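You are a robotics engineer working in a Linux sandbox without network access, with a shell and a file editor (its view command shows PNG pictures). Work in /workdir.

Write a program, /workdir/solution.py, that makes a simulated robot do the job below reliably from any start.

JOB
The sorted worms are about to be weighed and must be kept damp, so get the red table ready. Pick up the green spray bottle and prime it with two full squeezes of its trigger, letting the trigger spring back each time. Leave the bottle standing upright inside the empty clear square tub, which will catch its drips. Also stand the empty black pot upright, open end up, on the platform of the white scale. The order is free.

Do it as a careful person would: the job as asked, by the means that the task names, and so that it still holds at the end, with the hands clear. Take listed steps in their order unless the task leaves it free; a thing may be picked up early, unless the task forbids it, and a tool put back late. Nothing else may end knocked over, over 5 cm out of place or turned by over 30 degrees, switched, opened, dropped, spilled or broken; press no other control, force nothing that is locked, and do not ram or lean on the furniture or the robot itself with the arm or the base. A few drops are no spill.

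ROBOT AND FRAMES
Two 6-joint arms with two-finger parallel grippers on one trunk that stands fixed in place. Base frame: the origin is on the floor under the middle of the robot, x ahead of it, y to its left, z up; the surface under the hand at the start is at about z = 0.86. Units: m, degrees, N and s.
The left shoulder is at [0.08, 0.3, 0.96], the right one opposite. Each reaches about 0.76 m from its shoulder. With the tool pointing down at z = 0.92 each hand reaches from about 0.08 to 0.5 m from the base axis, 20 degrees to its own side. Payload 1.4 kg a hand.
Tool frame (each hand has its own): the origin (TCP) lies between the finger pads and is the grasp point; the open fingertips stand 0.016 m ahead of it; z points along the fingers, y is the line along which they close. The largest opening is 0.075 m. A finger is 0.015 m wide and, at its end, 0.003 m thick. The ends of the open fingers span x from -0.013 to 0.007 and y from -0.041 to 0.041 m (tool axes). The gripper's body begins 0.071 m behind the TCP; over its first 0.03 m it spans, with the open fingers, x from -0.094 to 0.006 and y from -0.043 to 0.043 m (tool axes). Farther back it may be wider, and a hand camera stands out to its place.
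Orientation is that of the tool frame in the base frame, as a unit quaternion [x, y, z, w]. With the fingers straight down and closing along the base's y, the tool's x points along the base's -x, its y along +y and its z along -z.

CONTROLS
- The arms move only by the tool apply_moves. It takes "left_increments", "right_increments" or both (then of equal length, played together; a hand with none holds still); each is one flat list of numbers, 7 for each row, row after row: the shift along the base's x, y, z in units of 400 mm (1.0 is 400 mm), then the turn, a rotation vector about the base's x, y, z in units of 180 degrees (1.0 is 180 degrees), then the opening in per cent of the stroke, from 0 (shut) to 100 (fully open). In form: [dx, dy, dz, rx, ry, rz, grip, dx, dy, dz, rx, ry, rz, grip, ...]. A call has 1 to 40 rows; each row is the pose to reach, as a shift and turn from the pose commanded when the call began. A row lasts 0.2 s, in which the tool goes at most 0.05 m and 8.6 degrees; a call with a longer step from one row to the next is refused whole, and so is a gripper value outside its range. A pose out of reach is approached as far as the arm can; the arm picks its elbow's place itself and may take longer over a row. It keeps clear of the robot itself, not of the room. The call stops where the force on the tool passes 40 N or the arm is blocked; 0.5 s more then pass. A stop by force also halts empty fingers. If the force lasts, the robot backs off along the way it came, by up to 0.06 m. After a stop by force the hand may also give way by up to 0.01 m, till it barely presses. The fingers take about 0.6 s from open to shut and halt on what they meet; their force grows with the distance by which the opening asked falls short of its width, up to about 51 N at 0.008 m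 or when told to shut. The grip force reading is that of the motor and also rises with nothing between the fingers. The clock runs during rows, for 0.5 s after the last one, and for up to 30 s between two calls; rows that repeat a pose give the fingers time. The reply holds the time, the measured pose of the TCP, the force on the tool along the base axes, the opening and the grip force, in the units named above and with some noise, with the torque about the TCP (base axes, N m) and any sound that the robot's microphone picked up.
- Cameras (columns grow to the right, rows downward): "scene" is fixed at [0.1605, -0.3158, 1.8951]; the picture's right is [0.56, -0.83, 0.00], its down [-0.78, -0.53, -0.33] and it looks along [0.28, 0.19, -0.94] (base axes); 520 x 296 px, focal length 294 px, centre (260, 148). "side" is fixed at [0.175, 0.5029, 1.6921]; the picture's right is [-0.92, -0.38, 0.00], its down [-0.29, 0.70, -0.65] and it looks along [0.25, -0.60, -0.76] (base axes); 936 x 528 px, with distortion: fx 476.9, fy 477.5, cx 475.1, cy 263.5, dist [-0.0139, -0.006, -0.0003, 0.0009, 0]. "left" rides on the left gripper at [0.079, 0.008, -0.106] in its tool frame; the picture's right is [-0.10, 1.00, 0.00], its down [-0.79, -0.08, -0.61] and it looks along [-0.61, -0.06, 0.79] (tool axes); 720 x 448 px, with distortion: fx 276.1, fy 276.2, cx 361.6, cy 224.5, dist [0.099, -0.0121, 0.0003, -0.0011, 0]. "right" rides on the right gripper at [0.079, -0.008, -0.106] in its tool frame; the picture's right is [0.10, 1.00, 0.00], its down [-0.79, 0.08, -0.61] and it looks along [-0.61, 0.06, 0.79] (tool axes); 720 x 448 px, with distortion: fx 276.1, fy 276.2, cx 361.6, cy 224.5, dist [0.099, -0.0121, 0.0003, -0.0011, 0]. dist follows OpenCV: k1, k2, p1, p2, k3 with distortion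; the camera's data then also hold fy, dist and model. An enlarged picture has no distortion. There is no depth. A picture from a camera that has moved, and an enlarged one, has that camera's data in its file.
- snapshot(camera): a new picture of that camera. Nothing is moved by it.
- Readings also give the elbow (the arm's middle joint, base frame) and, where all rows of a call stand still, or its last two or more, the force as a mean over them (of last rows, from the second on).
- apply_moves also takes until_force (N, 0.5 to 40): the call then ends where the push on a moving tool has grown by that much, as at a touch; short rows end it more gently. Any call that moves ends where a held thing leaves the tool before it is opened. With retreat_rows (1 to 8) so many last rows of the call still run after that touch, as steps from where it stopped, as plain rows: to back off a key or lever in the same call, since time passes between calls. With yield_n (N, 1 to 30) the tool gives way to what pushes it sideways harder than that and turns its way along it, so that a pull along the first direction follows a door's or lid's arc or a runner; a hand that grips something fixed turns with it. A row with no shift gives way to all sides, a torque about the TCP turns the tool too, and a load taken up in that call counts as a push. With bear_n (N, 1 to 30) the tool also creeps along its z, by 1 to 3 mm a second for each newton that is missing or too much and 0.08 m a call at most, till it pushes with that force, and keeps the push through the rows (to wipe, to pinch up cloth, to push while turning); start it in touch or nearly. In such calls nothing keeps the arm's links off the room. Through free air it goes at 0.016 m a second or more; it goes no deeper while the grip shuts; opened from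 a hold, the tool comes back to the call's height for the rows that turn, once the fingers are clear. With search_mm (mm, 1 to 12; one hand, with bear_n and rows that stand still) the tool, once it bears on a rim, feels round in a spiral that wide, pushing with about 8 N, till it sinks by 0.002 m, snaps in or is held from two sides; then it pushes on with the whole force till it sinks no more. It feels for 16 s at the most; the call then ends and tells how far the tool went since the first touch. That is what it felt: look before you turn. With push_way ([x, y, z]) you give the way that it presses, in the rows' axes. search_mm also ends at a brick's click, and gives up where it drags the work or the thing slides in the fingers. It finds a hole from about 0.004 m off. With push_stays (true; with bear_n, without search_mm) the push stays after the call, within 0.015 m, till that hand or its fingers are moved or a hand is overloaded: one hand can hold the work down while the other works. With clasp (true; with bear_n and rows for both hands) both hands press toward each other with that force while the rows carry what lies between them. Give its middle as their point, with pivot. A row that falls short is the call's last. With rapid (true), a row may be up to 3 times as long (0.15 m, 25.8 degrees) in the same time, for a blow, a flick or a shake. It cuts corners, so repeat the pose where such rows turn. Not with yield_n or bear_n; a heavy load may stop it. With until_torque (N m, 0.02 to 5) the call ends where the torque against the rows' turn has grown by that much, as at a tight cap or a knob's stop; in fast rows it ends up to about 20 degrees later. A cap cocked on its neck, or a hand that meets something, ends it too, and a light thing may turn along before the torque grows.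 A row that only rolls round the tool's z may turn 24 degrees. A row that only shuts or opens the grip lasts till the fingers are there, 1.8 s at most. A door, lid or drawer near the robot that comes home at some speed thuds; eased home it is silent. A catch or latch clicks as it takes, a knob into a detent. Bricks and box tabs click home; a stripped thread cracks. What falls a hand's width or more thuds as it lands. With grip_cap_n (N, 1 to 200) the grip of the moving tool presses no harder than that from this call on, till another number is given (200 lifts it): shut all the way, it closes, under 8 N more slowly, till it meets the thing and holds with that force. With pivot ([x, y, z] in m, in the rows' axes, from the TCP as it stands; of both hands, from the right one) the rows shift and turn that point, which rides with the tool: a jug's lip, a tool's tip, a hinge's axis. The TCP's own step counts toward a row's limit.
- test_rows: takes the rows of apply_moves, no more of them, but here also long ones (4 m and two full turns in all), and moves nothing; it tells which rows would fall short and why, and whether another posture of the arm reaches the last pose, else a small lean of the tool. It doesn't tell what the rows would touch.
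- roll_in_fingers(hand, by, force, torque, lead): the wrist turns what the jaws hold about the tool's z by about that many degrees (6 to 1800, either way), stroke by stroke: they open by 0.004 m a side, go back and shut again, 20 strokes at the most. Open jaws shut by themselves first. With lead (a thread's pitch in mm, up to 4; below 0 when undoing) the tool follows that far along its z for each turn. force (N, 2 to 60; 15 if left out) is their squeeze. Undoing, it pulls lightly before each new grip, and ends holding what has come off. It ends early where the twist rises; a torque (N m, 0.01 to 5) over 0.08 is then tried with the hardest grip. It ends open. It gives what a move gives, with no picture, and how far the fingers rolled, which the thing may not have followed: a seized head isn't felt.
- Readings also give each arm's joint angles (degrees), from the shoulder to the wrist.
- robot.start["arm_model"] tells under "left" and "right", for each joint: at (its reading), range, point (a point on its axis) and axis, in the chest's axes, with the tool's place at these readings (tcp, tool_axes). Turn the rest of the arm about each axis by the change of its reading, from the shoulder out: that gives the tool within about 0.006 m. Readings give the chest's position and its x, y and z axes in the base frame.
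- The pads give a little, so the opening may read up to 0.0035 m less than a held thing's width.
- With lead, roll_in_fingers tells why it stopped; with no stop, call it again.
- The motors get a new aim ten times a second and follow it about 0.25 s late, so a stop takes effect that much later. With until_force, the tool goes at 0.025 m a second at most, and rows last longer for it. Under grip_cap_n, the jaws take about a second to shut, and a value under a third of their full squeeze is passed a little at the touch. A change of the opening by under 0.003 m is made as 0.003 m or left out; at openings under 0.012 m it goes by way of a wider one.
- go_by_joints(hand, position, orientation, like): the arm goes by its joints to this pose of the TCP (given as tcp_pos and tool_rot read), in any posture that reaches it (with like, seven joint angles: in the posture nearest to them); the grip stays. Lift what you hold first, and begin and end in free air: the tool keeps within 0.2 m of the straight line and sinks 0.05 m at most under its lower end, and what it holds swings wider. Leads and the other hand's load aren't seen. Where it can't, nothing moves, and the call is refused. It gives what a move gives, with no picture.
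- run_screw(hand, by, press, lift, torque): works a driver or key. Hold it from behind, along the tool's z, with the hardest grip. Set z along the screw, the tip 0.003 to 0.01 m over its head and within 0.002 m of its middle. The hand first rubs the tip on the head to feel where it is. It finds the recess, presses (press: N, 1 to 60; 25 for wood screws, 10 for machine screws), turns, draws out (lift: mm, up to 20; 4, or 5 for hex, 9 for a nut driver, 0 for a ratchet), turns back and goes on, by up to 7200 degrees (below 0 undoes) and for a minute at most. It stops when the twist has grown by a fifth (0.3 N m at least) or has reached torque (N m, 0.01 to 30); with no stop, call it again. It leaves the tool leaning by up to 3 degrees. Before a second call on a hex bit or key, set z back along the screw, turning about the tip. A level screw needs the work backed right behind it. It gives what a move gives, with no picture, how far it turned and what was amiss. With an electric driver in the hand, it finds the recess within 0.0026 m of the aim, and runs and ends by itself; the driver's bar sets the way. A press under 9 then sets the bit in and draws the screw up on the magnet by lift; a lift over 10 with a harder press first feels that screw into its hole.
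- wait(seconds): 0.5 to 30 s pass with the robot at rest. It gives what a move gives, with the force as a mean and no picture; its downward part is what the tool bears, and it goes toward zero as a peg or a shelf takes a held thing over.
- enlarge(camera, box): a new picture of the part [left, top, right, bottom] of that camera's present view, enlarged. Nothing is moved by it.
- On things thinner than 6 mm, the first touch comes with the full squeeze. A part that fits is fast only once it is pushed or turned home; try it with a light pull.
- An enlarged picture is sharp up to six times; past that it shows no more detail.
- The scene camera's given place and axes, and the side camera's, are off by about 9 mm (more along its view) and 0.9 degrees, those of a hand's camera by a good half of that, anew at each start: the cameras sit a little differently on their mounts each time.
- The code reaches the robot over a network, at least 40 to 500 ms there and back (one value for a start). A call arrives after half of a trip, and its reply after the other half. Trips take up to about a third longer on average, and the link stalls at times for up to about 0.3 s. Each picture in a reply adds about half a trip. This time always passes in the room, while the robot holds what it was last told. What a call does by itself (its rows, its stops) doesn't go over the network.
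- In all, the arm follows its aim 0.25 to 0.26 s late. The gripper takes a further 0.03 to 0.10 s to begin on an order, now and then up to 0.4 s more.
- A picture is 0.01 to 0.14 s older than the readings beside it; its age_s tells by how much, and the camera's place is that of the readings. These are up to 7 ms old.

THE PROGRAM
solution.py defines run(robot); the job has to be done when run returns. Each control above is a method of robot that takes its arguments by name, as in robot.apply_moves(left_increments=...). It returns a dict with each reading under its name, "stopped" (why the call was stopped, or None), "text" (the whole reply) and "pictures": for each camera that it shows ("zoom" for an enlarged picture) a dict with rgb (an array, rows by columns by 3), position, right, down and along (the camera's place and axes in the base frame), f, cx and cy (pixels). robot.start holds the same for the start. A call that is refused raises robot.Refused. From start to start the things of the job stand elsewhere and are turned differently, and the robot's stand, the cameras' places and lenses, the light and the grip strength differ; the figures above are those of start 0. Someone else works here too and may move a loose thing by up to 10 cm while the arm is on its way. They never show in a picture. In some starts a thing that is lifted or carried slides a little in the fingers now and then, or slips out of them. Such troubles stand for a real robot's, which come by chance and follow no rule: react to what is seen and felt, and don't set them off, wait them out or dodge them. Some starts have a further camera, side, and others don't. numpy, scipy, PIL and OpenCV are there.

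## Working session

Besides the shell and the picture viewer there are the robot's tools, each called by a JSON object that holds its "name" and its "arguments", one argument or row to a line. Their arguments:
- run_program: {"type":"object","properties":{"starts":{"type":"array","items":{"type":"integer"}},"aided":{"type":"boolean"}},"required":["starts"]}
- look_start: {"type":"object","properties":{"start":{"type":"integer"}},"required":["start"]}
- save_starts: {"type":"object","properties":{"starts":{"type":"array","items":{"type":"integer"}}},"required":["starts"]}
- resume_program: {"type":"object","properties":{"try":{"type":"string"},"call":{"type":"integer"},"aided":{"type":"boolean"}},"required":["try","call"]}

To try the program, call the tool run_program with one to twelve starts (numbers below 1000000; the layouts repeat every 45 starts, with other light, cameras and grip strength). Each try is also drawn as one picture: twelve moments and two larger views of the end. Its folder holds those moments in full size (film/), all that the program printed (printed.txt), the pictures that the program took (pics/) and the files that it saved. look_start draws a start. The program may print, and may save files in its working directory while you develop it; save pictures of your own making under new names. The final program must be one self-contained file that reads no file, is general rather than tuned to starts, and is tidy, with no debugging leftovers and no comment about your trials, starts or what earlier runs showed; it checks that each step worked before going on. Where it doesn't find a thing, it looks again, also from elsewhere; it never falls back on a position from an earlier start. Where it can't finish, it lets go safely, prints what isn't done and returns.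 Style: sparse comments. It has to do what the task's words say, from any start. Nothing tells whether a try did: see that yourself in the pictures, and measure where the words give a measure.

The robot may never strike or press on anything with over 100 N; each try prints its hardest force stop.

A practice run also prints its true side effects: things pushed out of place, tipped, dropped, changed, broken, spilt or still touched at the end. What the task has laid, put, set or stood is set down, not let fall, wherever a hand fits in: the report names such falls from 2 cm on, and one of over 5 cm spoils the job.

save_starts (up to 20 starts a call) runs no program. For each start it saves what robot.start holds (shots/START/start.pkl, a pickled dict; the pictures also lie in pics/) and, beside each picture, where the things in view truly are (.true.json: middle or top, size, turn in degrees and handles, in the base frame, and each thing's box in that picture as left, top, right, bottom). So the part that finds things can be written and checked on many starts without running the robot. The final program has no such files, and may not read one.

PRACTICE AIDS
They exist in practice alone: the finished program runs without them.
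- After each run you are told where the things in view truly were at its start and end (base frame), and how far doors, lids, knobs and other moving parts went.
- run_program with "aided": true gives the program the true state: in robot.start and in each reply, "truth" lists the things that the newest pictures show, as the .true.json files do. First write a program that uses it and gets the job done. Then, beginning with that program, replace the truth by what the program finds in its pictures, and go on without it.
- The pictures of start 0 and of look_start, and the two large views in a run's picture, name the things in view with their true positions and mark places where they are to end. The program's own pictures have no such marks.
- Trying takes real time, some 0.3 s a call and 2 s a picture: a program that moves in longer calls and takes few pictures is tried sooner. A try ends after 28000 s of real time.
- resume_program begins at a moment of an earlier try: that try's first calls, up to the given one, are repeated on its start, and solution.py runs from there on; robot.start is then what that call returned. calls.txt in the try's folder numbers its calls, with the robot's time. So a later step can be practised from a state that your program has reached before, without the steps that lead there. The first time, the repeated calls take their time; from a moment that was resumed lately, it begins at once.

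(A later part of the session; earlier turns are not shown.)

```bash
cd /workdir && cat src/a_geo.py src/b_vis.py src/c_shapes.py
```

```text
"""Prime the spray bottle, stand it in the tub, and stand the pot on the scale."""
import itertools
from collections import namedtuple

import cv2
import numpy as np
from numpy.linalg import inv, norm
from scipy.spatial import ConvexHull
from scipy.spatial.transform import Rotation

TABLE = 0.86
UP = np.array([0.0, 0.0, 1.0])


# ---------------------------------------------------------------- geometry

def spin(axis, degrees):
    c, s = np.cos(np.radians(degrees)), np.sin(np.radians(degrees))
    return np.array({'x': [[1, 0, 0], [0, c, -s], [0, s, c]],
                     'y': [[c, 0, s], [0, 1, 0], [-s, 0, c]],
                     'z': [[c, -s, 0], [s, c, 0], [0, 0, 1]]}[axis], float)


def from_rotvec(w):
    return cv2.Rodrigues(np.array(w, float))[0]


def to_rotvec(R):
    return Rotation.from_matrix(R[:3, :3]).as_rotvec()


def frame(p=(0, 0, 0), R=np.eye(3)):
    T = np.eye(4)
    T[:3, :3], T[:3, 3] = R, p
    return T


def standing(x, y, yaw=0.0, z=TABLE):
    return frame((x, y, z), spin('z', yaw))


def pointing(heading, pitch, roll=0.0):
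    """Tool axes with the fingers along a heading, pitched below the horizontal."""
    return spin('z', heading) @ spin('y', 90 + pitch) @ spin('z', roll)


def apply(T, points):
    return np.asarray(points) @ T[:3, :3].T + T[:3, 3]


def shifted(T, by):
    return frame(T[:3, 3] + by, T[:3, :3])


def offset(A, B):
    """Shift and turn (radians) that take pose A to pose B."""
    return np.r_[B[:3, 3] - A[:3, 3], to_rotvec(B[:3, :3] @ A[:3, :3].T)]


def moved(T, by):
    return frame(T[:3, 3] + by[:3], from_rotvec(by[3:]) @ T[:3, :3])


def apart(A, B):
    return norm(A[:2, 3] - B[:2, 3])


def bearing(v):
    return np.degrees(np.arctan2(v[1], v[0]))


def tilt(T):
    return np.degrees(np.arccos(np.clip(T[2, 2], -1, 1)))


def wrap(degrees):
    return (degrees + 180) % 360 - 180


def ramp(value, low, high):
    return np.clip((value - low) / (high - low), 0, 1)


# ---------------------------------------------------------------- pictures

ANY, GREEN, ORANGE, WHITE, DARK, WIRE = range(6)


class View:
    """A picture as an undistorted pinhole camera, with a map for each colour."""

    def __init__(self, picture, pose=None):
        rgb, self.f = np.ascontiguousarray(picture['rgb'][..., :3]), picture['f']
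        self.centre = np.array([picture['cx'], picture['cy']]) - 0.5
        if picture.get('dist') is not None:
            lens, ideal = (np.array([[self.f, 0, self.centre[0]], [0, fy, self.centre[1]], [0, 0, 1]])
                           for fy in (picture.get('fy', self.f), self.f))
            maps = cv2.initUndistortRectifyMap(lens, np.array(picture['dist'], float), None, ideal, rgb.shape[1::-1], cv2.CV_32FC2)
            rgb = sample(rgb, maps[0])
        self.pose = camera_pose(picture) if pose is None else pose
        self.size = np.array(rgb.shape[1::-1])
        self.rgb = cv2.GaussianBlur(rgb.astype(np.float32), (0, 0), 0.7)
        r, g, b = cv2.split(self.rgb + 4)
        light, green, blue = np.maximum(r, g), g / r, b / r
        yellow = green - 0.28 - 0.74 * blue
        pale = b / (r + 26)
        ridge = ramp(pale - cv2.morphologyEx(pale, cv2.MORPH_OPEN, np.ones((5, 5))), 0.012, 0.045)
        self.maps = {
            GREEN: ramp(yellow, 0.1, 0.4) * ramp(green, 0.5, 0.9),
            ORANGE: (np.maximum(ramp(yellow, 0.03, 0.13), ramp(blue, 0.14, 0.07))
                     * ramp(r, 70, 110) * ramp(green, 1.0, 0.8) * ramp(blue, 0.5, 0.3)),
            WHITE: ramp(blue, 0.35, 0.55) * ramp(light, 55, 95) * ramp(yellow, 0.2, 0.1),
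            DARK: ramp(light, 120, 50) * ramp(green, 0.28, 0.45),
            WIRE: cv2.dilate(ridge, np.ones((3, 3)))}

    def project(self, points):
        local = (points - self.pose[:3, 3]) @ self.pose[:3, :3]
        return self.centre + self.f * local[..., :2] / np.maximum(local[..., 2:], 0.01)

    def pixel(self, point):
        """The size of a pixel at a point."""
        return max((point - self.pose[:3, 3]) @ self.pose[:3, 2], 0.05) / self.f

    def inside(self, pixels, margin=2):
        return ((pixels > margin) & (pixels < self.size - 1 - margin)).all(-1)


def camera_pose(picture):
    axes = np.column_stack([picture[k] for k in ('right', 'down', 'along')])
    return frame(picture['position'], Rotation.from_matrix(axes).as_matrix())


def sample(image, pixels):
    return cv2.remap(image, pixels.astype(np.float32), None, cv2.INTER_LINEAR, borderMode=cv2.BORDER_REPLICATE)


class Shape:
    """Coloured convex parts and free lines, whose outline can be drawn for any camera."""

    def __init__(self, parts=(), lines=()):
        self.parts = [(np.array(points, float), colour) for points, colour in parts]
        self.lines = [(np.array(points, float), colour) for points, colour in lines]
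        self.planes = [np.unique(ConvexHull(points).equations.round(6), axis=0) for points, _ in self.parts]
        points = np.vstack([points for points, _ in self.parts + self.lines])
        self.middle = (points.min(0) + points.max(0)) / 2
        self.radius = norm(points - self.middle, axis=1).max()

    def outline(self, view, T, spacing):
        """Visible outline points (own frame), their outward normals in the picture, and their colours."""
        chains = []
        for points, colour in self.parts:
            hull = cv2.convexHull(view.project(apply(T, points)).astype(np.float32), returnPoints=False)[:, 0]
            chains.append((points[np.r_[hull, hull[0]]], colour))
        found = []
        for index, (chain, colour) in enumerate(chains + self.lines):
            steps = np.diff(view.project(apply(T, chain)), axis=0)
            length = norm(steps, axis=1) + 1e-9
            ends = np.cumsum(length)
            at = np.arange(min(spacing, ends[-1]) / 2, ends[-1], max(spacing, ends[-1] / 300))
            i = np.searchsorted(ends, at)
            points = chain[i + 1] + (chain[i] - chain[i + 1]) * ((ends[i] - at) / length[i])[:, None]
            normals = steps[i, ::-1] * [1, -1] / length[i, None]
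            found.append(np.column_stack([points, normals, np.tile([colour, index], (len(i), 1))]))
        found = np.vstack(found)
        eye = apply(inv(T), view.pose[:3, 3])
        outward = found[:, 3:5] @ view.pose[:3, :2].T @ T[:3, :3]
        rays = found[:, :3] + 0.0008 * outward - eye
        seen = np.ones(len(found), bool)
        for index, planes in enumerate(self.planes):
            slope = rays @ planes[:, :3].T + 1e-12
            t = -(planes[:, :3] @ eye + planes[:, 3]) / slope
            enter, leave = np.where(slope < 0, t, 0).max(1), np.where(slope > 0, t, 9).min(1)
            hides = (enter < 1 - 0.003 / norm(rays, axis=1)) | (found[:, 5] == self.parts[index][1])
            seen &= ~((enter < leave) & hides & (found[:, 6] != index))
        return found[seen, :3], found[seen, 3:5], found[seen, 5].astype(int)


def edge_strength(view, pixels, normals, colours, reach, width):
    """For each outline point, how much each step along its normal looks like its edge or line."""
    pad = width + 4
    line = pixels[:, None] + np.arange(-reach - pad, reach + pad + 1)[:, None] * normals[:, None]
    along = normals[:, None, ::-1] * [1, -1]
    rgb = sum(sample(view.rgb, line + k * along) for k in (-2, 0, 2)) / 3

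    def at(profile, k):
        return profile[:, pad - 1 + k:profile.shape[1] - pad + 1 + k]

    contrast = norm(at(rgb, 1) - at(rgb, -1), axis=2) / (6 + 0.05 * at(rgb, 0).max(2))
    blue = rgb[..., 2] / (rgb[..., 0] + 30)
    ridge = np.maximum(at(blue, 0) - np.maximum(at(blue, width), at(blue, -width)), 0) / 0.025
    contrast = np.where(colours[:, None] == WIRE, ridge, contrast)
    peak = (contrast[:, 1:-1] >= contrast[:, :-2]) & (contrast[:, 1:-1] > contrast[:, 2:])
    strength = contrast ** 2 / (1 + contrast ** 2)
    for colour in set(colours) - {ANY, WIRE}:
        rows = colours == colour
        share = sample(view.maps[colour], line[rows])
        strength[rows] *= 0.2 + 0.8 * at(share, -2) * (1 - 0.7 * at(share, 3))
    return strength[:, 1:-1] * peak * view.inside(at(line, 0))[:, 1:-1]


def fit(shape, views, T, spread, reach, prior=None):
    """Moves a pose until the shape's outline lies on the pictures' edges; gives the pose and its match (0 to 1).

    spread holds the doubt of the prior pose in x, y, z (m) and about them (degrees).
    """
    prior = T if prior is None else prior
    stiffness = np.diag(1 / np.r_[spread[:3], np.radians(spread[3:])] ** 2)
    pixel = min(view.pixel(apply(T, shape.middle)) for view in views)
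    blur, last = max(reach / pixel / 2, 1.5), False
    while True:
        span = int(2.5 * blur) + 2
        steps = np.arange(-span, span + 1)
        jacobians, strengths, count = [], [], 0
        for view in views:
            size = view.pixel(apply(T, shape.middle))
            points, normals, colours = shape.outline(view, T, max(2.5, 0.003 / size))
            world = apply(T, points)
            pixels = view.project(world)
            keep = view.inside(pixels)
            count += len(keep)
            if keep.sum() < 8:
                continue
            world, pixels, normals = world[keep], pixels[keep], normals[keep]
            push = np.column_stack([view.f * normals, -((pixels - view.centre) * normals).sum(1)]) @ view.pose[:3, :3].T
            push /= ((world - view.pose[:3, 3]) @ view.pose[:3, 2])[:, None]
            jacobians.append(np.column_stack([push, np.cross(world - T[:3, 3], push)]))
            strengths.append(edge_strength(view, pixels, normals, colours[keep], span, int(np.clip(0.004 / size, 2, 8))))
        if not jacobians:
            return T, 0.0
        J, strength = np.vstack(jacobians), np.vstack(strengths)
        if last:
            return T, (strength * np.exp(-steps ** 2 / 8)).max(1).sum() / max(len(J), 0.4 * count)
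        change, strayed = np.zeros(6), offset(prior, T)
        for _ in range(6):
            weights = strength * np.exp(-(steps - (J @ change)[:, None]) ** 2 / (2 * blur ** 2))
            total = weights.sum(1) + 1e-9
            trust = total / (total + 0.15) / (blur ** 2 * 6)
            change = np.linalg.solve(J.T @ (J * trust[:, None]) + stiffness,
                                     J.T @ (trust * (weights @ steps) / total) - stiffness @ strayed)
        T, last, blur = moved(T, change), blur < 1.3, max(blur * 0.7, 1.2)


def scan(shape, view, T, shifts, step):
    """How well the outline parts the picture's colours when the pose is shifted by each of shifts."""
    size = view.pixel(apply(T, shape.middle))
    points, normals, colours = shape.outline(view, T, max(2.5, 0.008 / size))
    pixels = view.project(apply(T, points) + shifts[:, None])
    seen = view.inside(pixels) & (colours != ANY)
    across, scores = normals * max(1.5, 0.5 * step / size), np.zeros(pixels.shape[:2])
    for colour in set(colours) - {ANY}:
        pick, image = colours == colour, view.maps[colour]
        at, side = pixels[:, pick], across[pick]
        if colour == WIRE:
            scores[:, pick] = sample(image, at) - (sample(image, at - 3 * side) + sample(image, at + 3 * side)) / 2
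        else:
            scores[:, pick] = sample(image, at - side) - sample(image, at + side)
    return (scores * seen).sum(1) / np.maximum(seen.sum(1), 0.6 * len(points) + 1)


def grid(half, step, heights=(0.0,)):
    line = np.arange(-half, half + 1e-6, step)
    return np.array(list(itertools.product(line, line, heights)))


def likely_places(shape, view, low, high, z, yaws, count):
    """The best few upright poses within a rectangle of the table."""
    found, shifts = [], grid(0.06, 0.008)
    for x, y in itertools.product(*(np.arange(a + 0.06, b + 0.06, 0.12) for a, b in zip(low, high))):
        if view.inside(view.project(apply(standing(x, y, 0, z), shape.middle)), -30):
            for yaw in yaws:
                scores = scan(shape, view, standing(x, y, yaw, z), shifts, 0.008)
                found.append((scores.max(), shifted(standing(x, y, yaw, z), shifts[scores.argmax()])))
    places = []
    for score, T in sorted(found, key=lambda item: -item[0]):
        if len(places) < count and score > 0.04 and all(apart(T, other) > 0.04 for other in places):
            places.append(T)
    return places


def best_fit(shape, views, starts, spread, reach, prior=None):
    return max((fit(shape, views, T, spread, reach, prior) for T in starts), key=lambda item: item[1])


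def turned(T, degrees):
    return T @ frame(R=spin('z', degrees))


def on_level(view, shape, T, z):
    """Slides a pose along the line of sight until its base is at height z."""
    ray = apply(T, shape.middle) - view.pose[:3, 3]
    return standing(*(T[:3, 3] + ray * (z - T[2, 3]) / ray[2])[:2], bearing(T[:, 0]), z)


# ---------------------------------------------------------------- the things

def ring(z, half_x, half_y=None, power=2.0, count=32):
    a = np.linspace(0, 2 * np.pi, count, endpoint=False)
    x, y = (np.sign(w) * np.abs(w) ** (2 / power) for w in (np.cos(a), np.sin(a)))
    return np.column_stack([half_x * x, (half_y or half_x) * y, np.full(count, z)])


def rounded(z, half_x, half_y, radius, centre=(0, 0)):
    a = np.radians([90 * corner + 22.5 * k for corner in range(4) for k in range(5)])
    signs = np.repeat([[1, 1], [-1, 1], [-1, -1], [1, -1]], 5, axis=0)
    flat = signs * [half_x - radius, half_y - radius] + radius * np.column_stack([np.cos(a), np.sin(a)])
    return np.column_stack([flat + centre, np.full(20, z)])


def slab(profile, half):
    """A side profile of (x, z) in mm, given a thickness."""
    return np.array([[x, side * half, z] for x, z in profile for side in (-1, 1)]) / 1000


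def stack(*layers):
    return np.vstack(layers)


def closed(loop):
    return np.vstack([loop, loop[:1]])


# The bottle's origin is under its neck, with the nozzle along +x.
BOTTLE = Shape([
    (stack(ring(0.003, 0.0376, 0.0244, 2.9), ring(0.008, 0.040, 0.0244, 2.9), ring(0.077, 0.040, 0.0244, 2.9),
           ring(0.0877, 0.0376, 0.023, 2.6), ring(0.1337, 0.0146)), GREEN),
    (stack(ring(0.125, 0.0132, count=16), ring(0.1616, 0.0132, count=16)), GREEN),
    (stack(ring(0.1616, 0.0163), ring(0.18, 0.0163)), ORANGE),
    (stack(ring(0.18, 0.011, count=16), ring(0.193, 0.011, count=16)), ORANGE),
    (slab([(44, 203.3), (43, 223.4), (-22.4, 220), (-31.5, 213.4), (-15.7, 191.8), (12.2, 194)], 11.3), WHITE),
    (slab([(-31.5, 213.4), (-39.4, 184.4), (-33.3, 180.8), (-15.7, 191.8)], 11.2), WHITE),
    (slab([(44, 205.8), (57.6, 205.8), (57.6, 220.6), (44, 220.6)], 7.4), ORANGE),
    (slab([(40.2, 201), (31.3, 201), (39.8, 173.3), (46.7, 173.3)], 6.3), ORANGE),
    (slab([(39.8, 173.3), (46.7, 173.3), (43.5, 155), (38.6, 155)], 6.3), ORANGE)])

POT_HEIGHT, POT_RADIUS = 0.1523, 0.0648
POT = Shape([(stack(ring(0.0, 0.0494, count=48), ring(0.1417, 0.0601, count=48)), DARK),
             (stack(ring(0.1417, POT_RADIUS, count=48), ring(POT_HEIGHT, POT_RADIUS, count=48)), DARK)])

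# The scale's origin is under the middle of its body, with the keys toward -y.
PLATFORM = np.array([0.0, 0.023, 0.029])
SCALE = Shape([(stack(*(rounded(z, 0.1043, 0.096, 0.0066) for z in (0.0075, 0.0195))), WHITE),
               (stack(*(rounded(z, 0.1015, 0.0693, 0.0035, PLATFORM[:2]) for z in (0.0195, PLATFORM[2]))), WHITE)],
              [(closed(ring(0.023, 0.010) + [x, -0.0683, 0]), ANY) for x in (-0.0802, 0.0802)]
              + [(closed(rounded(0.0225, 0.0338, 0.0146, 0.001, (0, -0.0702))), ANY)])

TUB_HEIGHT, TUB_FLOOR = 0.079, 0.004
TUB = Shape(lines=[(closed(rounded(0.0774, 0.0934, 0.0934, 0.031)), WIRE),
                   (closed(rounded(0.0026, 0.076, 0.076, 0.0244)), WIRE)])

# The open left gripper's outline as its camera sees it, in mm of the tool frame; the right one is its mirror image.
FINGER_OUTLINE = (
    [(-44.8, -37.5, -37.1), (-17.5, -37.5, 3.5), (-5.4, -37.5, 16.4), (4.7, -37.5, 16.3), (6.8, -39.1, 14.2),
     (7.1, -43.6, -12.7), (7.7, -60.3, -54.4), (7.7, -60.4, -62.2), (-25.0, -60.0, -62.5)],
    [(-27.0, 61.4, -69.1), (5.3, 61.3, -69.1), (7.5, 59.4, -50.2), (7.5, 44.1, -13.4), (6.8, 39.7, 13.7),
     (5.9, 37.5, 14.9), (-4.0, 37.5, 15.0), (-15.2, 37.5, 3.0), (-35.0, 37.6, -28.5)],
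    [(8.5, 34.9, -64.2), (7.8, 4.9, -64.0)])
```

```bash
cd /workdir && cat src/d_arm.py src/e_plan.py
```

```text
# ---------------------------------------------------------------- the arms

class Setback(Exception):
    """A step did not work out and has to be planned anew."""


# Spheres (x, y, z, radius) in the tool frame: wrist motor, camera and its rod, rail, open fingers.
HAND_BALLS = np.array(
    [[-0.044, 0, -0.125, 0.04], [0.079, 0, -0.115, 0.022], [0.04, 0, -0.115, 0.012], [0.01, 0, -0.115, 0.012]]
    + [[x, y, -0.083, 0.03] for x in (-0.018, -0.07) for y in (-0.035, 0.035)]
    + [[x, side * 0.037, z, r] for side in (-1, 1)
       for x, z, r in ((-0.003, 0.005, 0.012), (-0.012, -0.018, 0.021), (-0.022, -0.045, 0.03))])
NO_BALLS = np.zeros((0, 4))
STROKE = 0.075


def placed(T, balls):
    return np.column_stack([apply(T, balls[:, :3]), balls[:, 3]])


def clearance(balls, blocks):
    """The least gap between spheres and upright blocks (pose, half x, half y, rounding, height)."""
    gaps = [1.0]
    for T, half_x, half_y, rounding, height in blocks:
        local = apply(inv(T), balls[:, :3])
        flat = norm(np.maximum(np.abs(local[:, :2]) - [half_x, half_y], 0), axis=1) - rounding
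        above = local[:, 2] - height
        outside = np.hypot(np.maximum(flat, 0), np.maximum(above, 0)) + np.minimum(np.maximum(flat, above), 0)
        gaps.append((outside - balls[:, 3]).min())
    return min(gaps)


def spacing(a, b):
    return (norm(a[:, None, :3] - b[:, :3], axis=2) - a[:, None, 3] - b[:, 3]).min(initial=1.0)


def heading_of(T):
    return bearing(T[:, 1]) - 90


def backed(T, distance):
    """The pose drawn back level, against its heading."""
    return shifted(T, -distance * spin('z', heading_of(T))[:, 0])


class Arm:
    """One arm: its kinematics, its moves and its camera."""

    def __init__(self, robot, hand):
        self.robot, self.hand, self.side = robot, hand, 1 if hand == 'left' else -1
        start = robot.start
        model, chest = start['arm_model'][hand], frame(start['chest position'], np.array(start['chest axes']).T)
        points, tcp, axes = apply(chest, model['point']), apply(chest, model['tcp']), np.array(model['tool_axes'])
        wrist = points[6] + axes[2] * ((points[5] - points[6]) @ axes[2])
        upper, fore = points[3] - points[1], points[4] - points[3]
        self.base = np.r_[points[0, :2], points[1, 2]]
        self.shoulder = norm(points[1, :2] - points[0, :2])
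        self.links = np.array([norm(upper), norm(fore), norm(wrist - points[4])])
        self.tool = axes @ (tcp - wrist)
        bend = np.degrees(np.arccos(upper @ fore / norm(upper) / norm(fore))) - model['at'][3]
        spans = np.array(model['range'])
        self.limits = np.array([[-140, 140], spans[1], [0, spans[3, 1] + bend], spans[4] - bend, spans[5] - 90, spans[6]])
        self.read(start)
        self.aim = self.goal = self.pose
        self.grip, self.load = 100, NO_BALLS
        self.mount, self.mount_error = inv(self.pose) @ camera_pose(start['pictures'][hand]), np.eye(4)
        self.home = self.parked(80)

    def read(self, reply):
        self.pose = frame(reply[self.hand + '_tcp_pos'], Rotation.from_quat(reply[self.hand + '_tool_rot']).as_matrix())
        self.opening, self.force = reply[self.hand + '_opening'], np.array(reply[self.hand + '_ft_force'])

    def joints(self, T):
        """The joint angles for a pose, and the room left to the nearest limit (degrees, or mm of reach)."""
        upper, fore, last = self.links
        wrist = apply(T, -self.tool) - self.base
        swing = bearing(wrist)
        along = spin('z', -swing) @ T[:3, 2]
        yaw, lean = np.arcsin(np.clip(along[1], -1, 1)), np.arctan2(along[0], along[2])
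        lean += 2 * np.pi * (lean < -1)
        out, up = norm(wrist[:2]) - self.shoulder - last * np.sin(lean), wrist[2] - last * np.cos(lean)
        stretch = np.hypot(out, up)
        elbow = np.arccos(np.clip((stretch ** 2 - upper ** 2 - fore ** 2) / (2 * upper * fore), -1, 1))
        lift = np.arctan2(out, up) - np.arctan2(fore * np.sin(elbow), upper + fore * np.cos(elbow))
        q = np.r_[swing, np.degrees([lift, elbow, lean - lift - elbow, yaw]), 0]
        q[5] = bearing((spin('z', swing) @ spin('y', np.degrees(lean)) @ spin('x', -q[4])).T @ T[:3, 0])
        room = np.minimum(q - self.limits[:, 0], self.limits[:, 1] - q)
        room[2] = min((upper + fore - stretch) * 1000, self.limits[2, 1] - q[2])
        return q, room.min()

    def skeleton(self, q):
        """Shoulder, elbow and the two wrist joints."""
        leans = np.radians(np.cumsum(q[1:4]))
        steps = np.column_stack([np.sin(leans), np.zeros(3), np.cos(leans)]) * self.links[:, None]
        return np.cumsum(np.vstack([[self.shoulder, 0, 0], steps]), axis=0) @ spin('z', q[0]).T + self.base

    def room(self, *poses):
        return min(self.joints(T)[1] for T in poses)

    def within_reach(self, T):
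        """The nearest pose that the joints allow."""
        q, room = self.joints(T)
        if room >= 1.5:
            return T
        if q[2] < 15:
            inward = self.base - self.skeleton(q)[2]
            for _ in range(150):
                T = shifted(T, 0.001 * inward / norm(inward))
                q = self.joints(T)[0]
                if q[2] > 9:
                    break
        q = np.clip(q, self.limits[:, 0] + 1.5, self.limits[:, 1] - 1.5)
        R = spin('z', q[0]) @ spin('y', q[1:4].sum()) @ spin('x', -q[4]) @ spin('z', q[5])
        return frame(self.skeleton(q)[3] + R @ self.tool, R)

    def parked(self, swing):
        return frame(self.base + spin('z', swing * self.side) @ [0.32, 0, 0.18], pointing(swing * self.side, 30))

    def balls(self, T):
        q = self.joints(T)[0]
        bones = self.skeleton(q)
        links = [bones[i] + (bones[i + 1] - bones[i]) * t
                 for i, shares in enumerate(((0.2, 0.45, 0.7), (0, 0.25, 0.5, 0.75), (0, 1))) for t in shares]
        motor = bones[3] + 0.06 * spin('z', q[0]) @ spin('y', q[1:4].sum() - 90) @ UP
        return np.vstack([np.column_stack([links + [motor], np.full(10, 0.045)]), placed(T, HAND_BALLS)])

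    def gap(self, T, blocks):
        """The least gap of arm and load to the blocks, the table and the lamps overhead."""
        balls = self.balls(T)
        overhead = np.hypot(np.maximum(0.55 - balls[:, 0], 0), np.maximum(1.36 - balls[:, 2], 0)) - balls[:, 3]
        return min((balls[:, 2] - balls[:, 3]).min() - TABLE, overhead.min(),
                   clearance(np.vstack([balls, placed(T, self.load)]), blocks))

    def play(self, poses):
        rows = [self.aim]
        for T in map(self.within_reach, poses):
            start, change = rows[-1], offset(rows[-1], T)
            count = int(max(norm(change[:3]) / 0.045, np.degrees(norm(change[3:])) / 8)) + 1
            rows += [moved(start, change * (k + 1) / count) for k in range(count)]
        for first in range(1, len(rows), 40):
            part = rows[first:first + 40]
            numbers = [[*(offset(self.aim, T) / np.repeat([0.4, np.pi], 3)), self.grip] for T in part]
            reply = self.robot.apply_moves(**{self.hand + '_increments': np.ravel(numbers).tolist()})
            self.read(reply)
            LOG(self, part, reply)
            if reply['stopped']:
                self.aim = self.goal = min([self.aim] + part, key=lambda T: norm(offset(T, self.pose) * np.repeat([1, 0.1], 3)))
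                raise Setback(f"the {self.hand} arm was stopped: {reply['stopped']}")
            self.aim = part[-1]

        self.grip = 100 * opening / STROKE
        self.play([self.aim] * 3)

    def glide(self, T, step=0.012):
        """A straight move that keeps the allowance for sag."""
        change = offset(self.goal, T)
        count = int(max(norm(change[:3]), 0.2 * norm(change[3:])) / step) + 1
        self.play([moved(self.aim, change * (k + 1) / count) for k in range(count)])
        self.goal = T

    def settle(self, T, within=0.002):
        """Glides to a pose and corrects the aim until the readings agree with it."""
        self.glide(T)
        for _ in range(8):
            error = offset(self.pose, T)
            if norm(error[:3]) < within and np.degrees(norm(error[3:])) < 1.5:
                break
            aim = moved(self.aim, error * np.repeat([0.9, 0.6], 3))
            if norm(offset(T, aim)[:3]) > 0.035:
                break
            self.play([aim])
        return norm(offset(self.pose, T)[:3])

    def arc(self, A, B, step):
        """Poses from A to B that swing about the arm's base and turn about the vertical."""
        ends = []
        for T in (A, B):
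            v = T[:3, 3] - self.base
            ends.append(np.array([norm(v[:2]), bearing(v), v[2], bearing(v) + wrap(heading_of(T) - bearing(v))]))
        rest = spin('z', -ends[0][3]) @ A[:3, :3]
        change = to_rotvec(spin('z', -ends[1][3]) @ B[:3, :3] @ rest.T)
        dr, db, dz, dh = ends[1] - ends[0]
        length = norm([dr, np.radians(db) * max(ends[0][0], ends[1][0]), dz])
        count = int(max(length, 0.28 * np.hypot(np.radians(dh), norm(change))) / step) + 1
        poses = []
        for t in np.arange(1, count + 1) / count:
            radius, swing, height, heading = ends[0] + (ends[1] - ends[0]) * t
            poses.append(frame(self.base + spin('z', swing) @ [radius, 0, height], spin('z', heading) @ from_rotvec(change * t) @ rest))
        return poses

    def raised(self, T, z, inward):
        """The pose lifted to a height and drawn in toward the base, as far as it takes to reach it."""
        out = (T[:3, 3] - self.base) * [1, 1, 0]
        for pull in np.arange(inward, norm(out) - 0.24, 0.02).tolist() + [norm(out) - 0.3]:
            via = shifted(T, max(z - T[2, 3], 0) * UP - pull * out / norm(out))
            if self.room(via) > 3:
                return via
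        return shifted(T, max(z - T[2, 3], 0) * UP)

    def route(self, goal, blocks, others=NO_BALLS):
        """The clearest of a few ways to a pose."""
        best, step = (np.inf, None), 0.022 if len(self.load) else 0.035
        ends = [self.gap(T, blocks) for T in (self.goal, goal)]
        for z, inward in [(0, 0)] + list(itertools.product((1.06, 1.12, 1.17, 1.22, 1.26), (0, 0.1))):
            marks = [self.goal] + [self.raised(T, z, inward) for T in (self.goal, goal) if z] + [goal]
            path = [self.within_reach(T) for A, B in zip(marks, marks[1:]) for T in self.arc(A, B, step)]
            gaps = np.array([min(self.gap(T, blocks), spacing(self.balls(T), others)) for T in path])
            jumps = np.abs(np.diff([self.joints(T)[0] for T in [self.goal] + path], axis=0)).max()
            cost = (np.maximum(0.05 - gaps, 0) ** 2).sum() + 2e-5 * len(path) + 1e-3 * max(jumps - 15, 0)
            if gaps.min() > min(0.005, min(ends) - 0.004) and cost < best[0]:
                best = cost, path
            if best[0] <= 2e-5 * len(path):
                break
        return best[1]

    def travel(self, goal, blocks, others=NO_BALLS):
        path = self.route(goal, blocks, others)
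        if path is None:
            raise Setback(f'the {self.hand} arm has no clear way')
        self.play(path + path[-1:])
        self.goal = goal

    def rise(self, blocks):
        """Lifts the hand from among the things along the clearest way."""
        def way(drift):
            marks = [self.goal]
            for z in np.arange(self.goal[2, 3] + 0.03, 1.13, 0.03):
                spot = self.goal[:3, 3] + drift * min(z - self.goal[2, 3], 0.1) + (z - self.goal[2, 3]) * UP
                across = np.cross(UP, spot - self.base)
                leaning = (frame(spot, from_rotvec(-lean * across / norm(across)) @ self.goal[:3, :3]) for lean in np.arange(0, 1.4, 0.05))
                marks.append(next((T for T in leaning if self.room(T) > 3), marks[-1]))
            return marks[1:] or marks

        drifts = [np.zeros(3)] + [slope * spin('z', a)[:, 0] for slope in (0.2, 0.45) for a in range(0, 360, 45)]
        path = min(map(way, drifts), key=lambda poses: sum(max(0.04 - self.gap(T, blocks), 0) ** 2 for T in poses))
        self.play(path)
        self.goal = path[-1]

    def look(self):
        reply = self.robot.snapshot(camera=self.hand)
        LOG(self, None, reply)
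        picture = reply['pictures'][self.hand]
        self.pose = camera_pose(picture) @ inv(self.mount)
        return View(picture, camera_pose(picture) @ self.mount_error)

    def calibrate(self):
        """Finds from the outline of its open fingers how the camera really sits."""
        views = [View(self.robot.start['pictures'][self.hand]), self.look()]
        for view in views:
            view.pose = np.eye(4)
        fingers = Shape(lines=[(apply(inv(self.mount), np.array(line) * [1, self.side, 1] / 1000), ANY) for line in FINGER_OUTLINE])
        starts = [frame(shift) for shift in grid(0.007, 0.007, (-0.012, 0, 0.012))]
        T, match = best_fit(fingers, views, starts, (0.004, 0.004, 0.008, 0.4, 0.4, 0.4), 0.006, np.eye(4))
        DBG('calibrate', self.hand, match, T[:3, 3] * 1000)
        if match > 0.4:
            self.mount_error = inv(T)


# ---------------------------------------------------------------- planning

# yaws and turns: the headings tried in a search and in a fit; match: the least that counts as seen;
# blocks (x, half x, half y, rounding, height) stand for it as an obstacle, balls when it is carried.
Thing = namedtuple('Thing', 'shape yaws turns match blocks balls')
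THINGS = {
    'bottle': Thing(BOTTLE, range(0, 360, 90), range(0, 360, 45), 0.36,
                    [(0, 0.016, 0, 0.026, 0.135), (0.009, 0.036, 0, 0.014, 0.224)],
                    np.array([[x, 0, z, 0.026] for x in (-0.016, 0.016) for z in (0.024, 0.07)] + [[0.03, 0, 0.19, 0.03]])),
    'pot': Thing(POT, [0], [0], 0.33, [(0, 0, 0, POT_RADIUS, POT_HEIGHT)],
                 np.array([[*p, 0.02] for z, r in ((0.018, 0.033), (0.08, 0.038), (0.14, 0.046)) for p in ring(z, r, count=8)])),
    'scale': Thing(SCALE, range(0, 90, 10), range(0, 360, 90), 0.45, [(0, 0.105, 0.096, 0, 0.03)], NO_BALLS),
    'tub': Thing(TUB, range(0, 90, 10), [0], 0.4, [(0, 0.064, 0.064, 0.032, TUB_HEIGHT)], NO_BALLS)}

# pose: the tool in the thing's frame; near and far: (back, up) of the places to look from; width: the opening when it holds.
Grasp = namedtuple('Grasp', 'pose opening cost near far width')


def head_grasps(angle):
    """The bottle's head by its sides, from behind (0) or from the front (180)."""
    for pitch, cost in ((15, 0), (25, 0.2), (6, 0.5)) if angle == 0 else ((15, 0.3), (25, 0.2), (5, 0.5)):
        pose = frame((0.002 if angle == 0 else 0.01, 0, 0.205), pointing(angle, pitch))
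        yield Grasp(pose, STROKE, cost, (0.075, 0.005), (0.14, 0.02), (0.015, 0.03))


def neck_grasps():
    """The bottle's neck, from the sides where the fingers pass the trigger and the head's tail."""
    for angle in (*range(-110, 111, 10), 160, 170, 180, 190, 200):
        opening = STROKE if angle > 150 or abs(angle) < 50 else 0.052 if abs(angle) < 95 else 0.044
        for pitch in (0, -9):
            pose = frame((0, 0, 0.143), pointing(angle, pitch)) @ frame((0, 0, -0.005))
            cost = 0.7 + 0.8 * (abs(angle) == 110 or angle in (160, 200)) + 0.3 * (pitch == 0 and abs(angle) < 70)
            yield Grasp(pose, opening, cost, (0.075, 0), (0.14, 0.04), (0.018, 0.037))


def rim_grasps():
    """The pot's rim, one finger inside and one outside."""
    for pitch, cost in ((45, 0), (32, 0.1), (22, 0.4), (16, 1.0)):
        depth = 0.02 if pitch > 20 else 0.016
        for angle, side in itertools.product(range(0, 360, 15), (-1, 1)):
            tip = frame((0.014, side * 0.0615, POT_HEIGHT - depth), pointing(0, pitch))
            yield Grasp(frame(R=spin('z', angle)) @ tip @ frame((-0.006, 0, -0.016)), 0.05, cost, (0.015, 0.04), (0.08, 0.07), (0.0015, 0.02))


HOLDS = list(head_grasps(0))
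GRASPS = {'bottle': HOLDS + list(head_grasps(180)) + list(neck_grasps()), 'pot': list(rim_grasps())}


def stand_off(T, by):
    return shifted(backed(T, by[0]), by[1] * UP)


def obstacles(where, *but):
    return [(T @ frame((x, 0, 0)), *size) for name, T in where.items() if name not in but for x, *size in THINGS[name].blocks]


def strain(arm, T, grasp, blocks):
    """The cost of taking or leaving a thing with the tool at T: infinite where that is out of reach or too tight."""
    if abs(wrap(heading_of(T) - bearing(T[:3, 3] - arm.base))) > 75 or arm.room(T) < 2:
        return np.inf
    poses = T, stand_off(T, grasp.near)
    room, gap = arm.room(*poses), min(arm.gap(P, blocks) for P in poses)
    if room < 2 or gap < 0.008:
        return np.inf
    return 3 * ramp(room, 14, 2) ** 2 + 3 * ramp(gap, 0.045, 0.008) ** 2


def ways_to_take(arms, where, name, grasps):
    """(cost, arm, grasp) for each possible grasp, cheapest first."""
    blocks = obstacles(where, name)
    ways = [(grasp.cost + strain(arm, where[name] @ grasp.pose, grasp, blocks), arm, grasp) for arm in arms for grasp in grasps]
    return sorted((way for way in ways if way[0] < np.inf), key=lambda way: way[0])


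def best_place(arm, grasp, held, targets, blocks, limit=np.inf):
    """The cheapest (cost, target) of the (cost, target) given, for a thing that lies at held in the tool frame."""
    best, tool = (limit, None), inv(held)
    for cost, target in targets:
        if cost >= best[0]:
            break
        cost += strain(arm, target @ tool, grasp, blocks)
        if cost < best[0]:
            best = cost, target
    return best


def best_transfer(arms, where, name, targets):
    """The cheapest (cost, arm, grasp) that brings a thing to one of the targets."""
    best, blocks = (np.inf, None, None), obstacles(where, name)
    for cost, arm, grasp in ways_to_take(arms, where, name, GRASPS[name]):
        more, target = best_place(arm, grasp, inv(grasp.pose), targets, blocks, best[0] - cost)
        if target is not None:
            best = cost + more, arm, grasp
    return best


def by_cost(targets):
    return sorted(targets, key=lambda target: target[0])


def tub_targets(where):
    x, y = where['tub'][:2, 3]
    return [(0, standing(x, y, yaw, TABLE + TUB_FLOOR)) for yaw in range(-90, 91, 10)]


def platform_targets(where):
    spots = [(100 * abs(y) + 40 * abs(x), apply(where['scale'], PLATFORM + [x, y, 0]))
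             for x in (0, -0.02, 0.02, -0.035, 0.035) for y in (0, -0.008, 0.008)]
    return by_cost((cost, standing(x, y, yaw, z)) for cost, (x, y, z) in spots for yaw in range(0, 360, 15))


def free_spots(where, name, bare):
    """(cost, x, y) of places on the table with room for a thing; bare tells how clear a place looks."""
    blocks, radius = obstacles(where, name), 0.045 if name == 'bottle' else POT_RADIUS
    spots = [*itertools.product(np.arange(0.48, 0.77, 0.04), np.arange(-0.36, 0.45, 0.04)), where[name][:2, 3]]
    for x, y in spots:
        gap = clearance(np.array([[x, y, TABLE, radius]]), blocks)
        if gap > 0.015:
            yield 2.5 * ramp(gap, 0.07, 0.015) ** 2 + 6 * (1 - bare(x, y)) + 2 * norm(where[name][:2, 3] - [x, y]), x, y


def turning_targets(right, where, bare):
    """Places for the bottle, cheapest where the right hand can then take its head from behind."""
    targets, blocks = [], obstacles(where, 'bottle')
    for cost, x, y in by_cost(free_spots(where, 'bottle', bare))[:40]:
        out = np.array([x, y]) - right.base[:2]
        for off in range(-170, 181, 10):
            T = standing(x, y, bearing(out) + off)
            ready = min(hold.cost + strain(right, T @ hold.pose, hold, blocks) for hold in HOLDS) + (off / 60) ** 2
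            targets.append((cost + min(ready, 5 + abs(off) / 20 + 20 * max(norm(out) - 0.62, 0)), T))
    return by_cost(targets)


def staging_targets(arms, where, bare):
    """Places for the pot from which a hand that reaches the scale can take it."""
    goal = apply(where['scale'], PLATFORM)
    arm = min(arms, key=lambda arm: norm(goal - arm.base))
    return by_cost((cost + 15 * abs(norm(arm.base[:2] - [x, y]) - 0.55), standing(x, y, yaw))
                   for cost, x, y in by_cost(free_spots(where, 'pot', bare))[:60] for yaw in range(0, 360, 15))


def pinch_pose(pitch):
    """The left tool in the bottle's frame, one finger before the trigger and one behind the collar."""
    return frame((0.015, 0.006, 0.152), pointing(-90, pitch))


def priming_place(left, right, held, where):
    """A pose for the held bottle that both hands reach, and the left hand's pitch."""
    blocks, best = obstacles(where, 'bottle'), (np.inf, None, None)
    places = itertools.product(np.arange(0.42, 0.7, 0.04), np.arange(-0.24, 0.21, 0.04), range(10, 81, 10), (0.04, 0.08, 0.12, 0.16), (-6, 0))
    for cost, x, y, yaw, lift, pitch in sorted((12 * p[3] + 2 * norm(where['bottle'][:2, 3] - p[:2]) + 0.1 * (p[4] == 0), *p) for p in places):
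        if cost >= best[0]:
            break
        T = standing(x, y, yaw, TABLE + lift)
        hold, pinch = T @ inv(held), T @ pinch_pose(pitch)
        if right.room(hold) < 5 or left.room(pinch, backed(pinch, 0.1)) < 5:
            continue
        cost += 2 * ramp(min(right.room(hold), left.room(pinch, backed(pinch, 0.1))), 22, 5) ** 2
        if cost < best[0]:
            gap = min(right.gap(hold, blocks), left.gap(pinch, blocks), left.gap(backed(pinch, 0.1), blocks))
            cost += 4 * ramp(gap, 0.055, 0.015) ** 2 + (clearance(np.array([[x, y, TABLE, 0.045]]), blocks) < 0.01)
            if gap > 0.015 and cost < best[0]:
                best = cost, T, pitch
    return best
```

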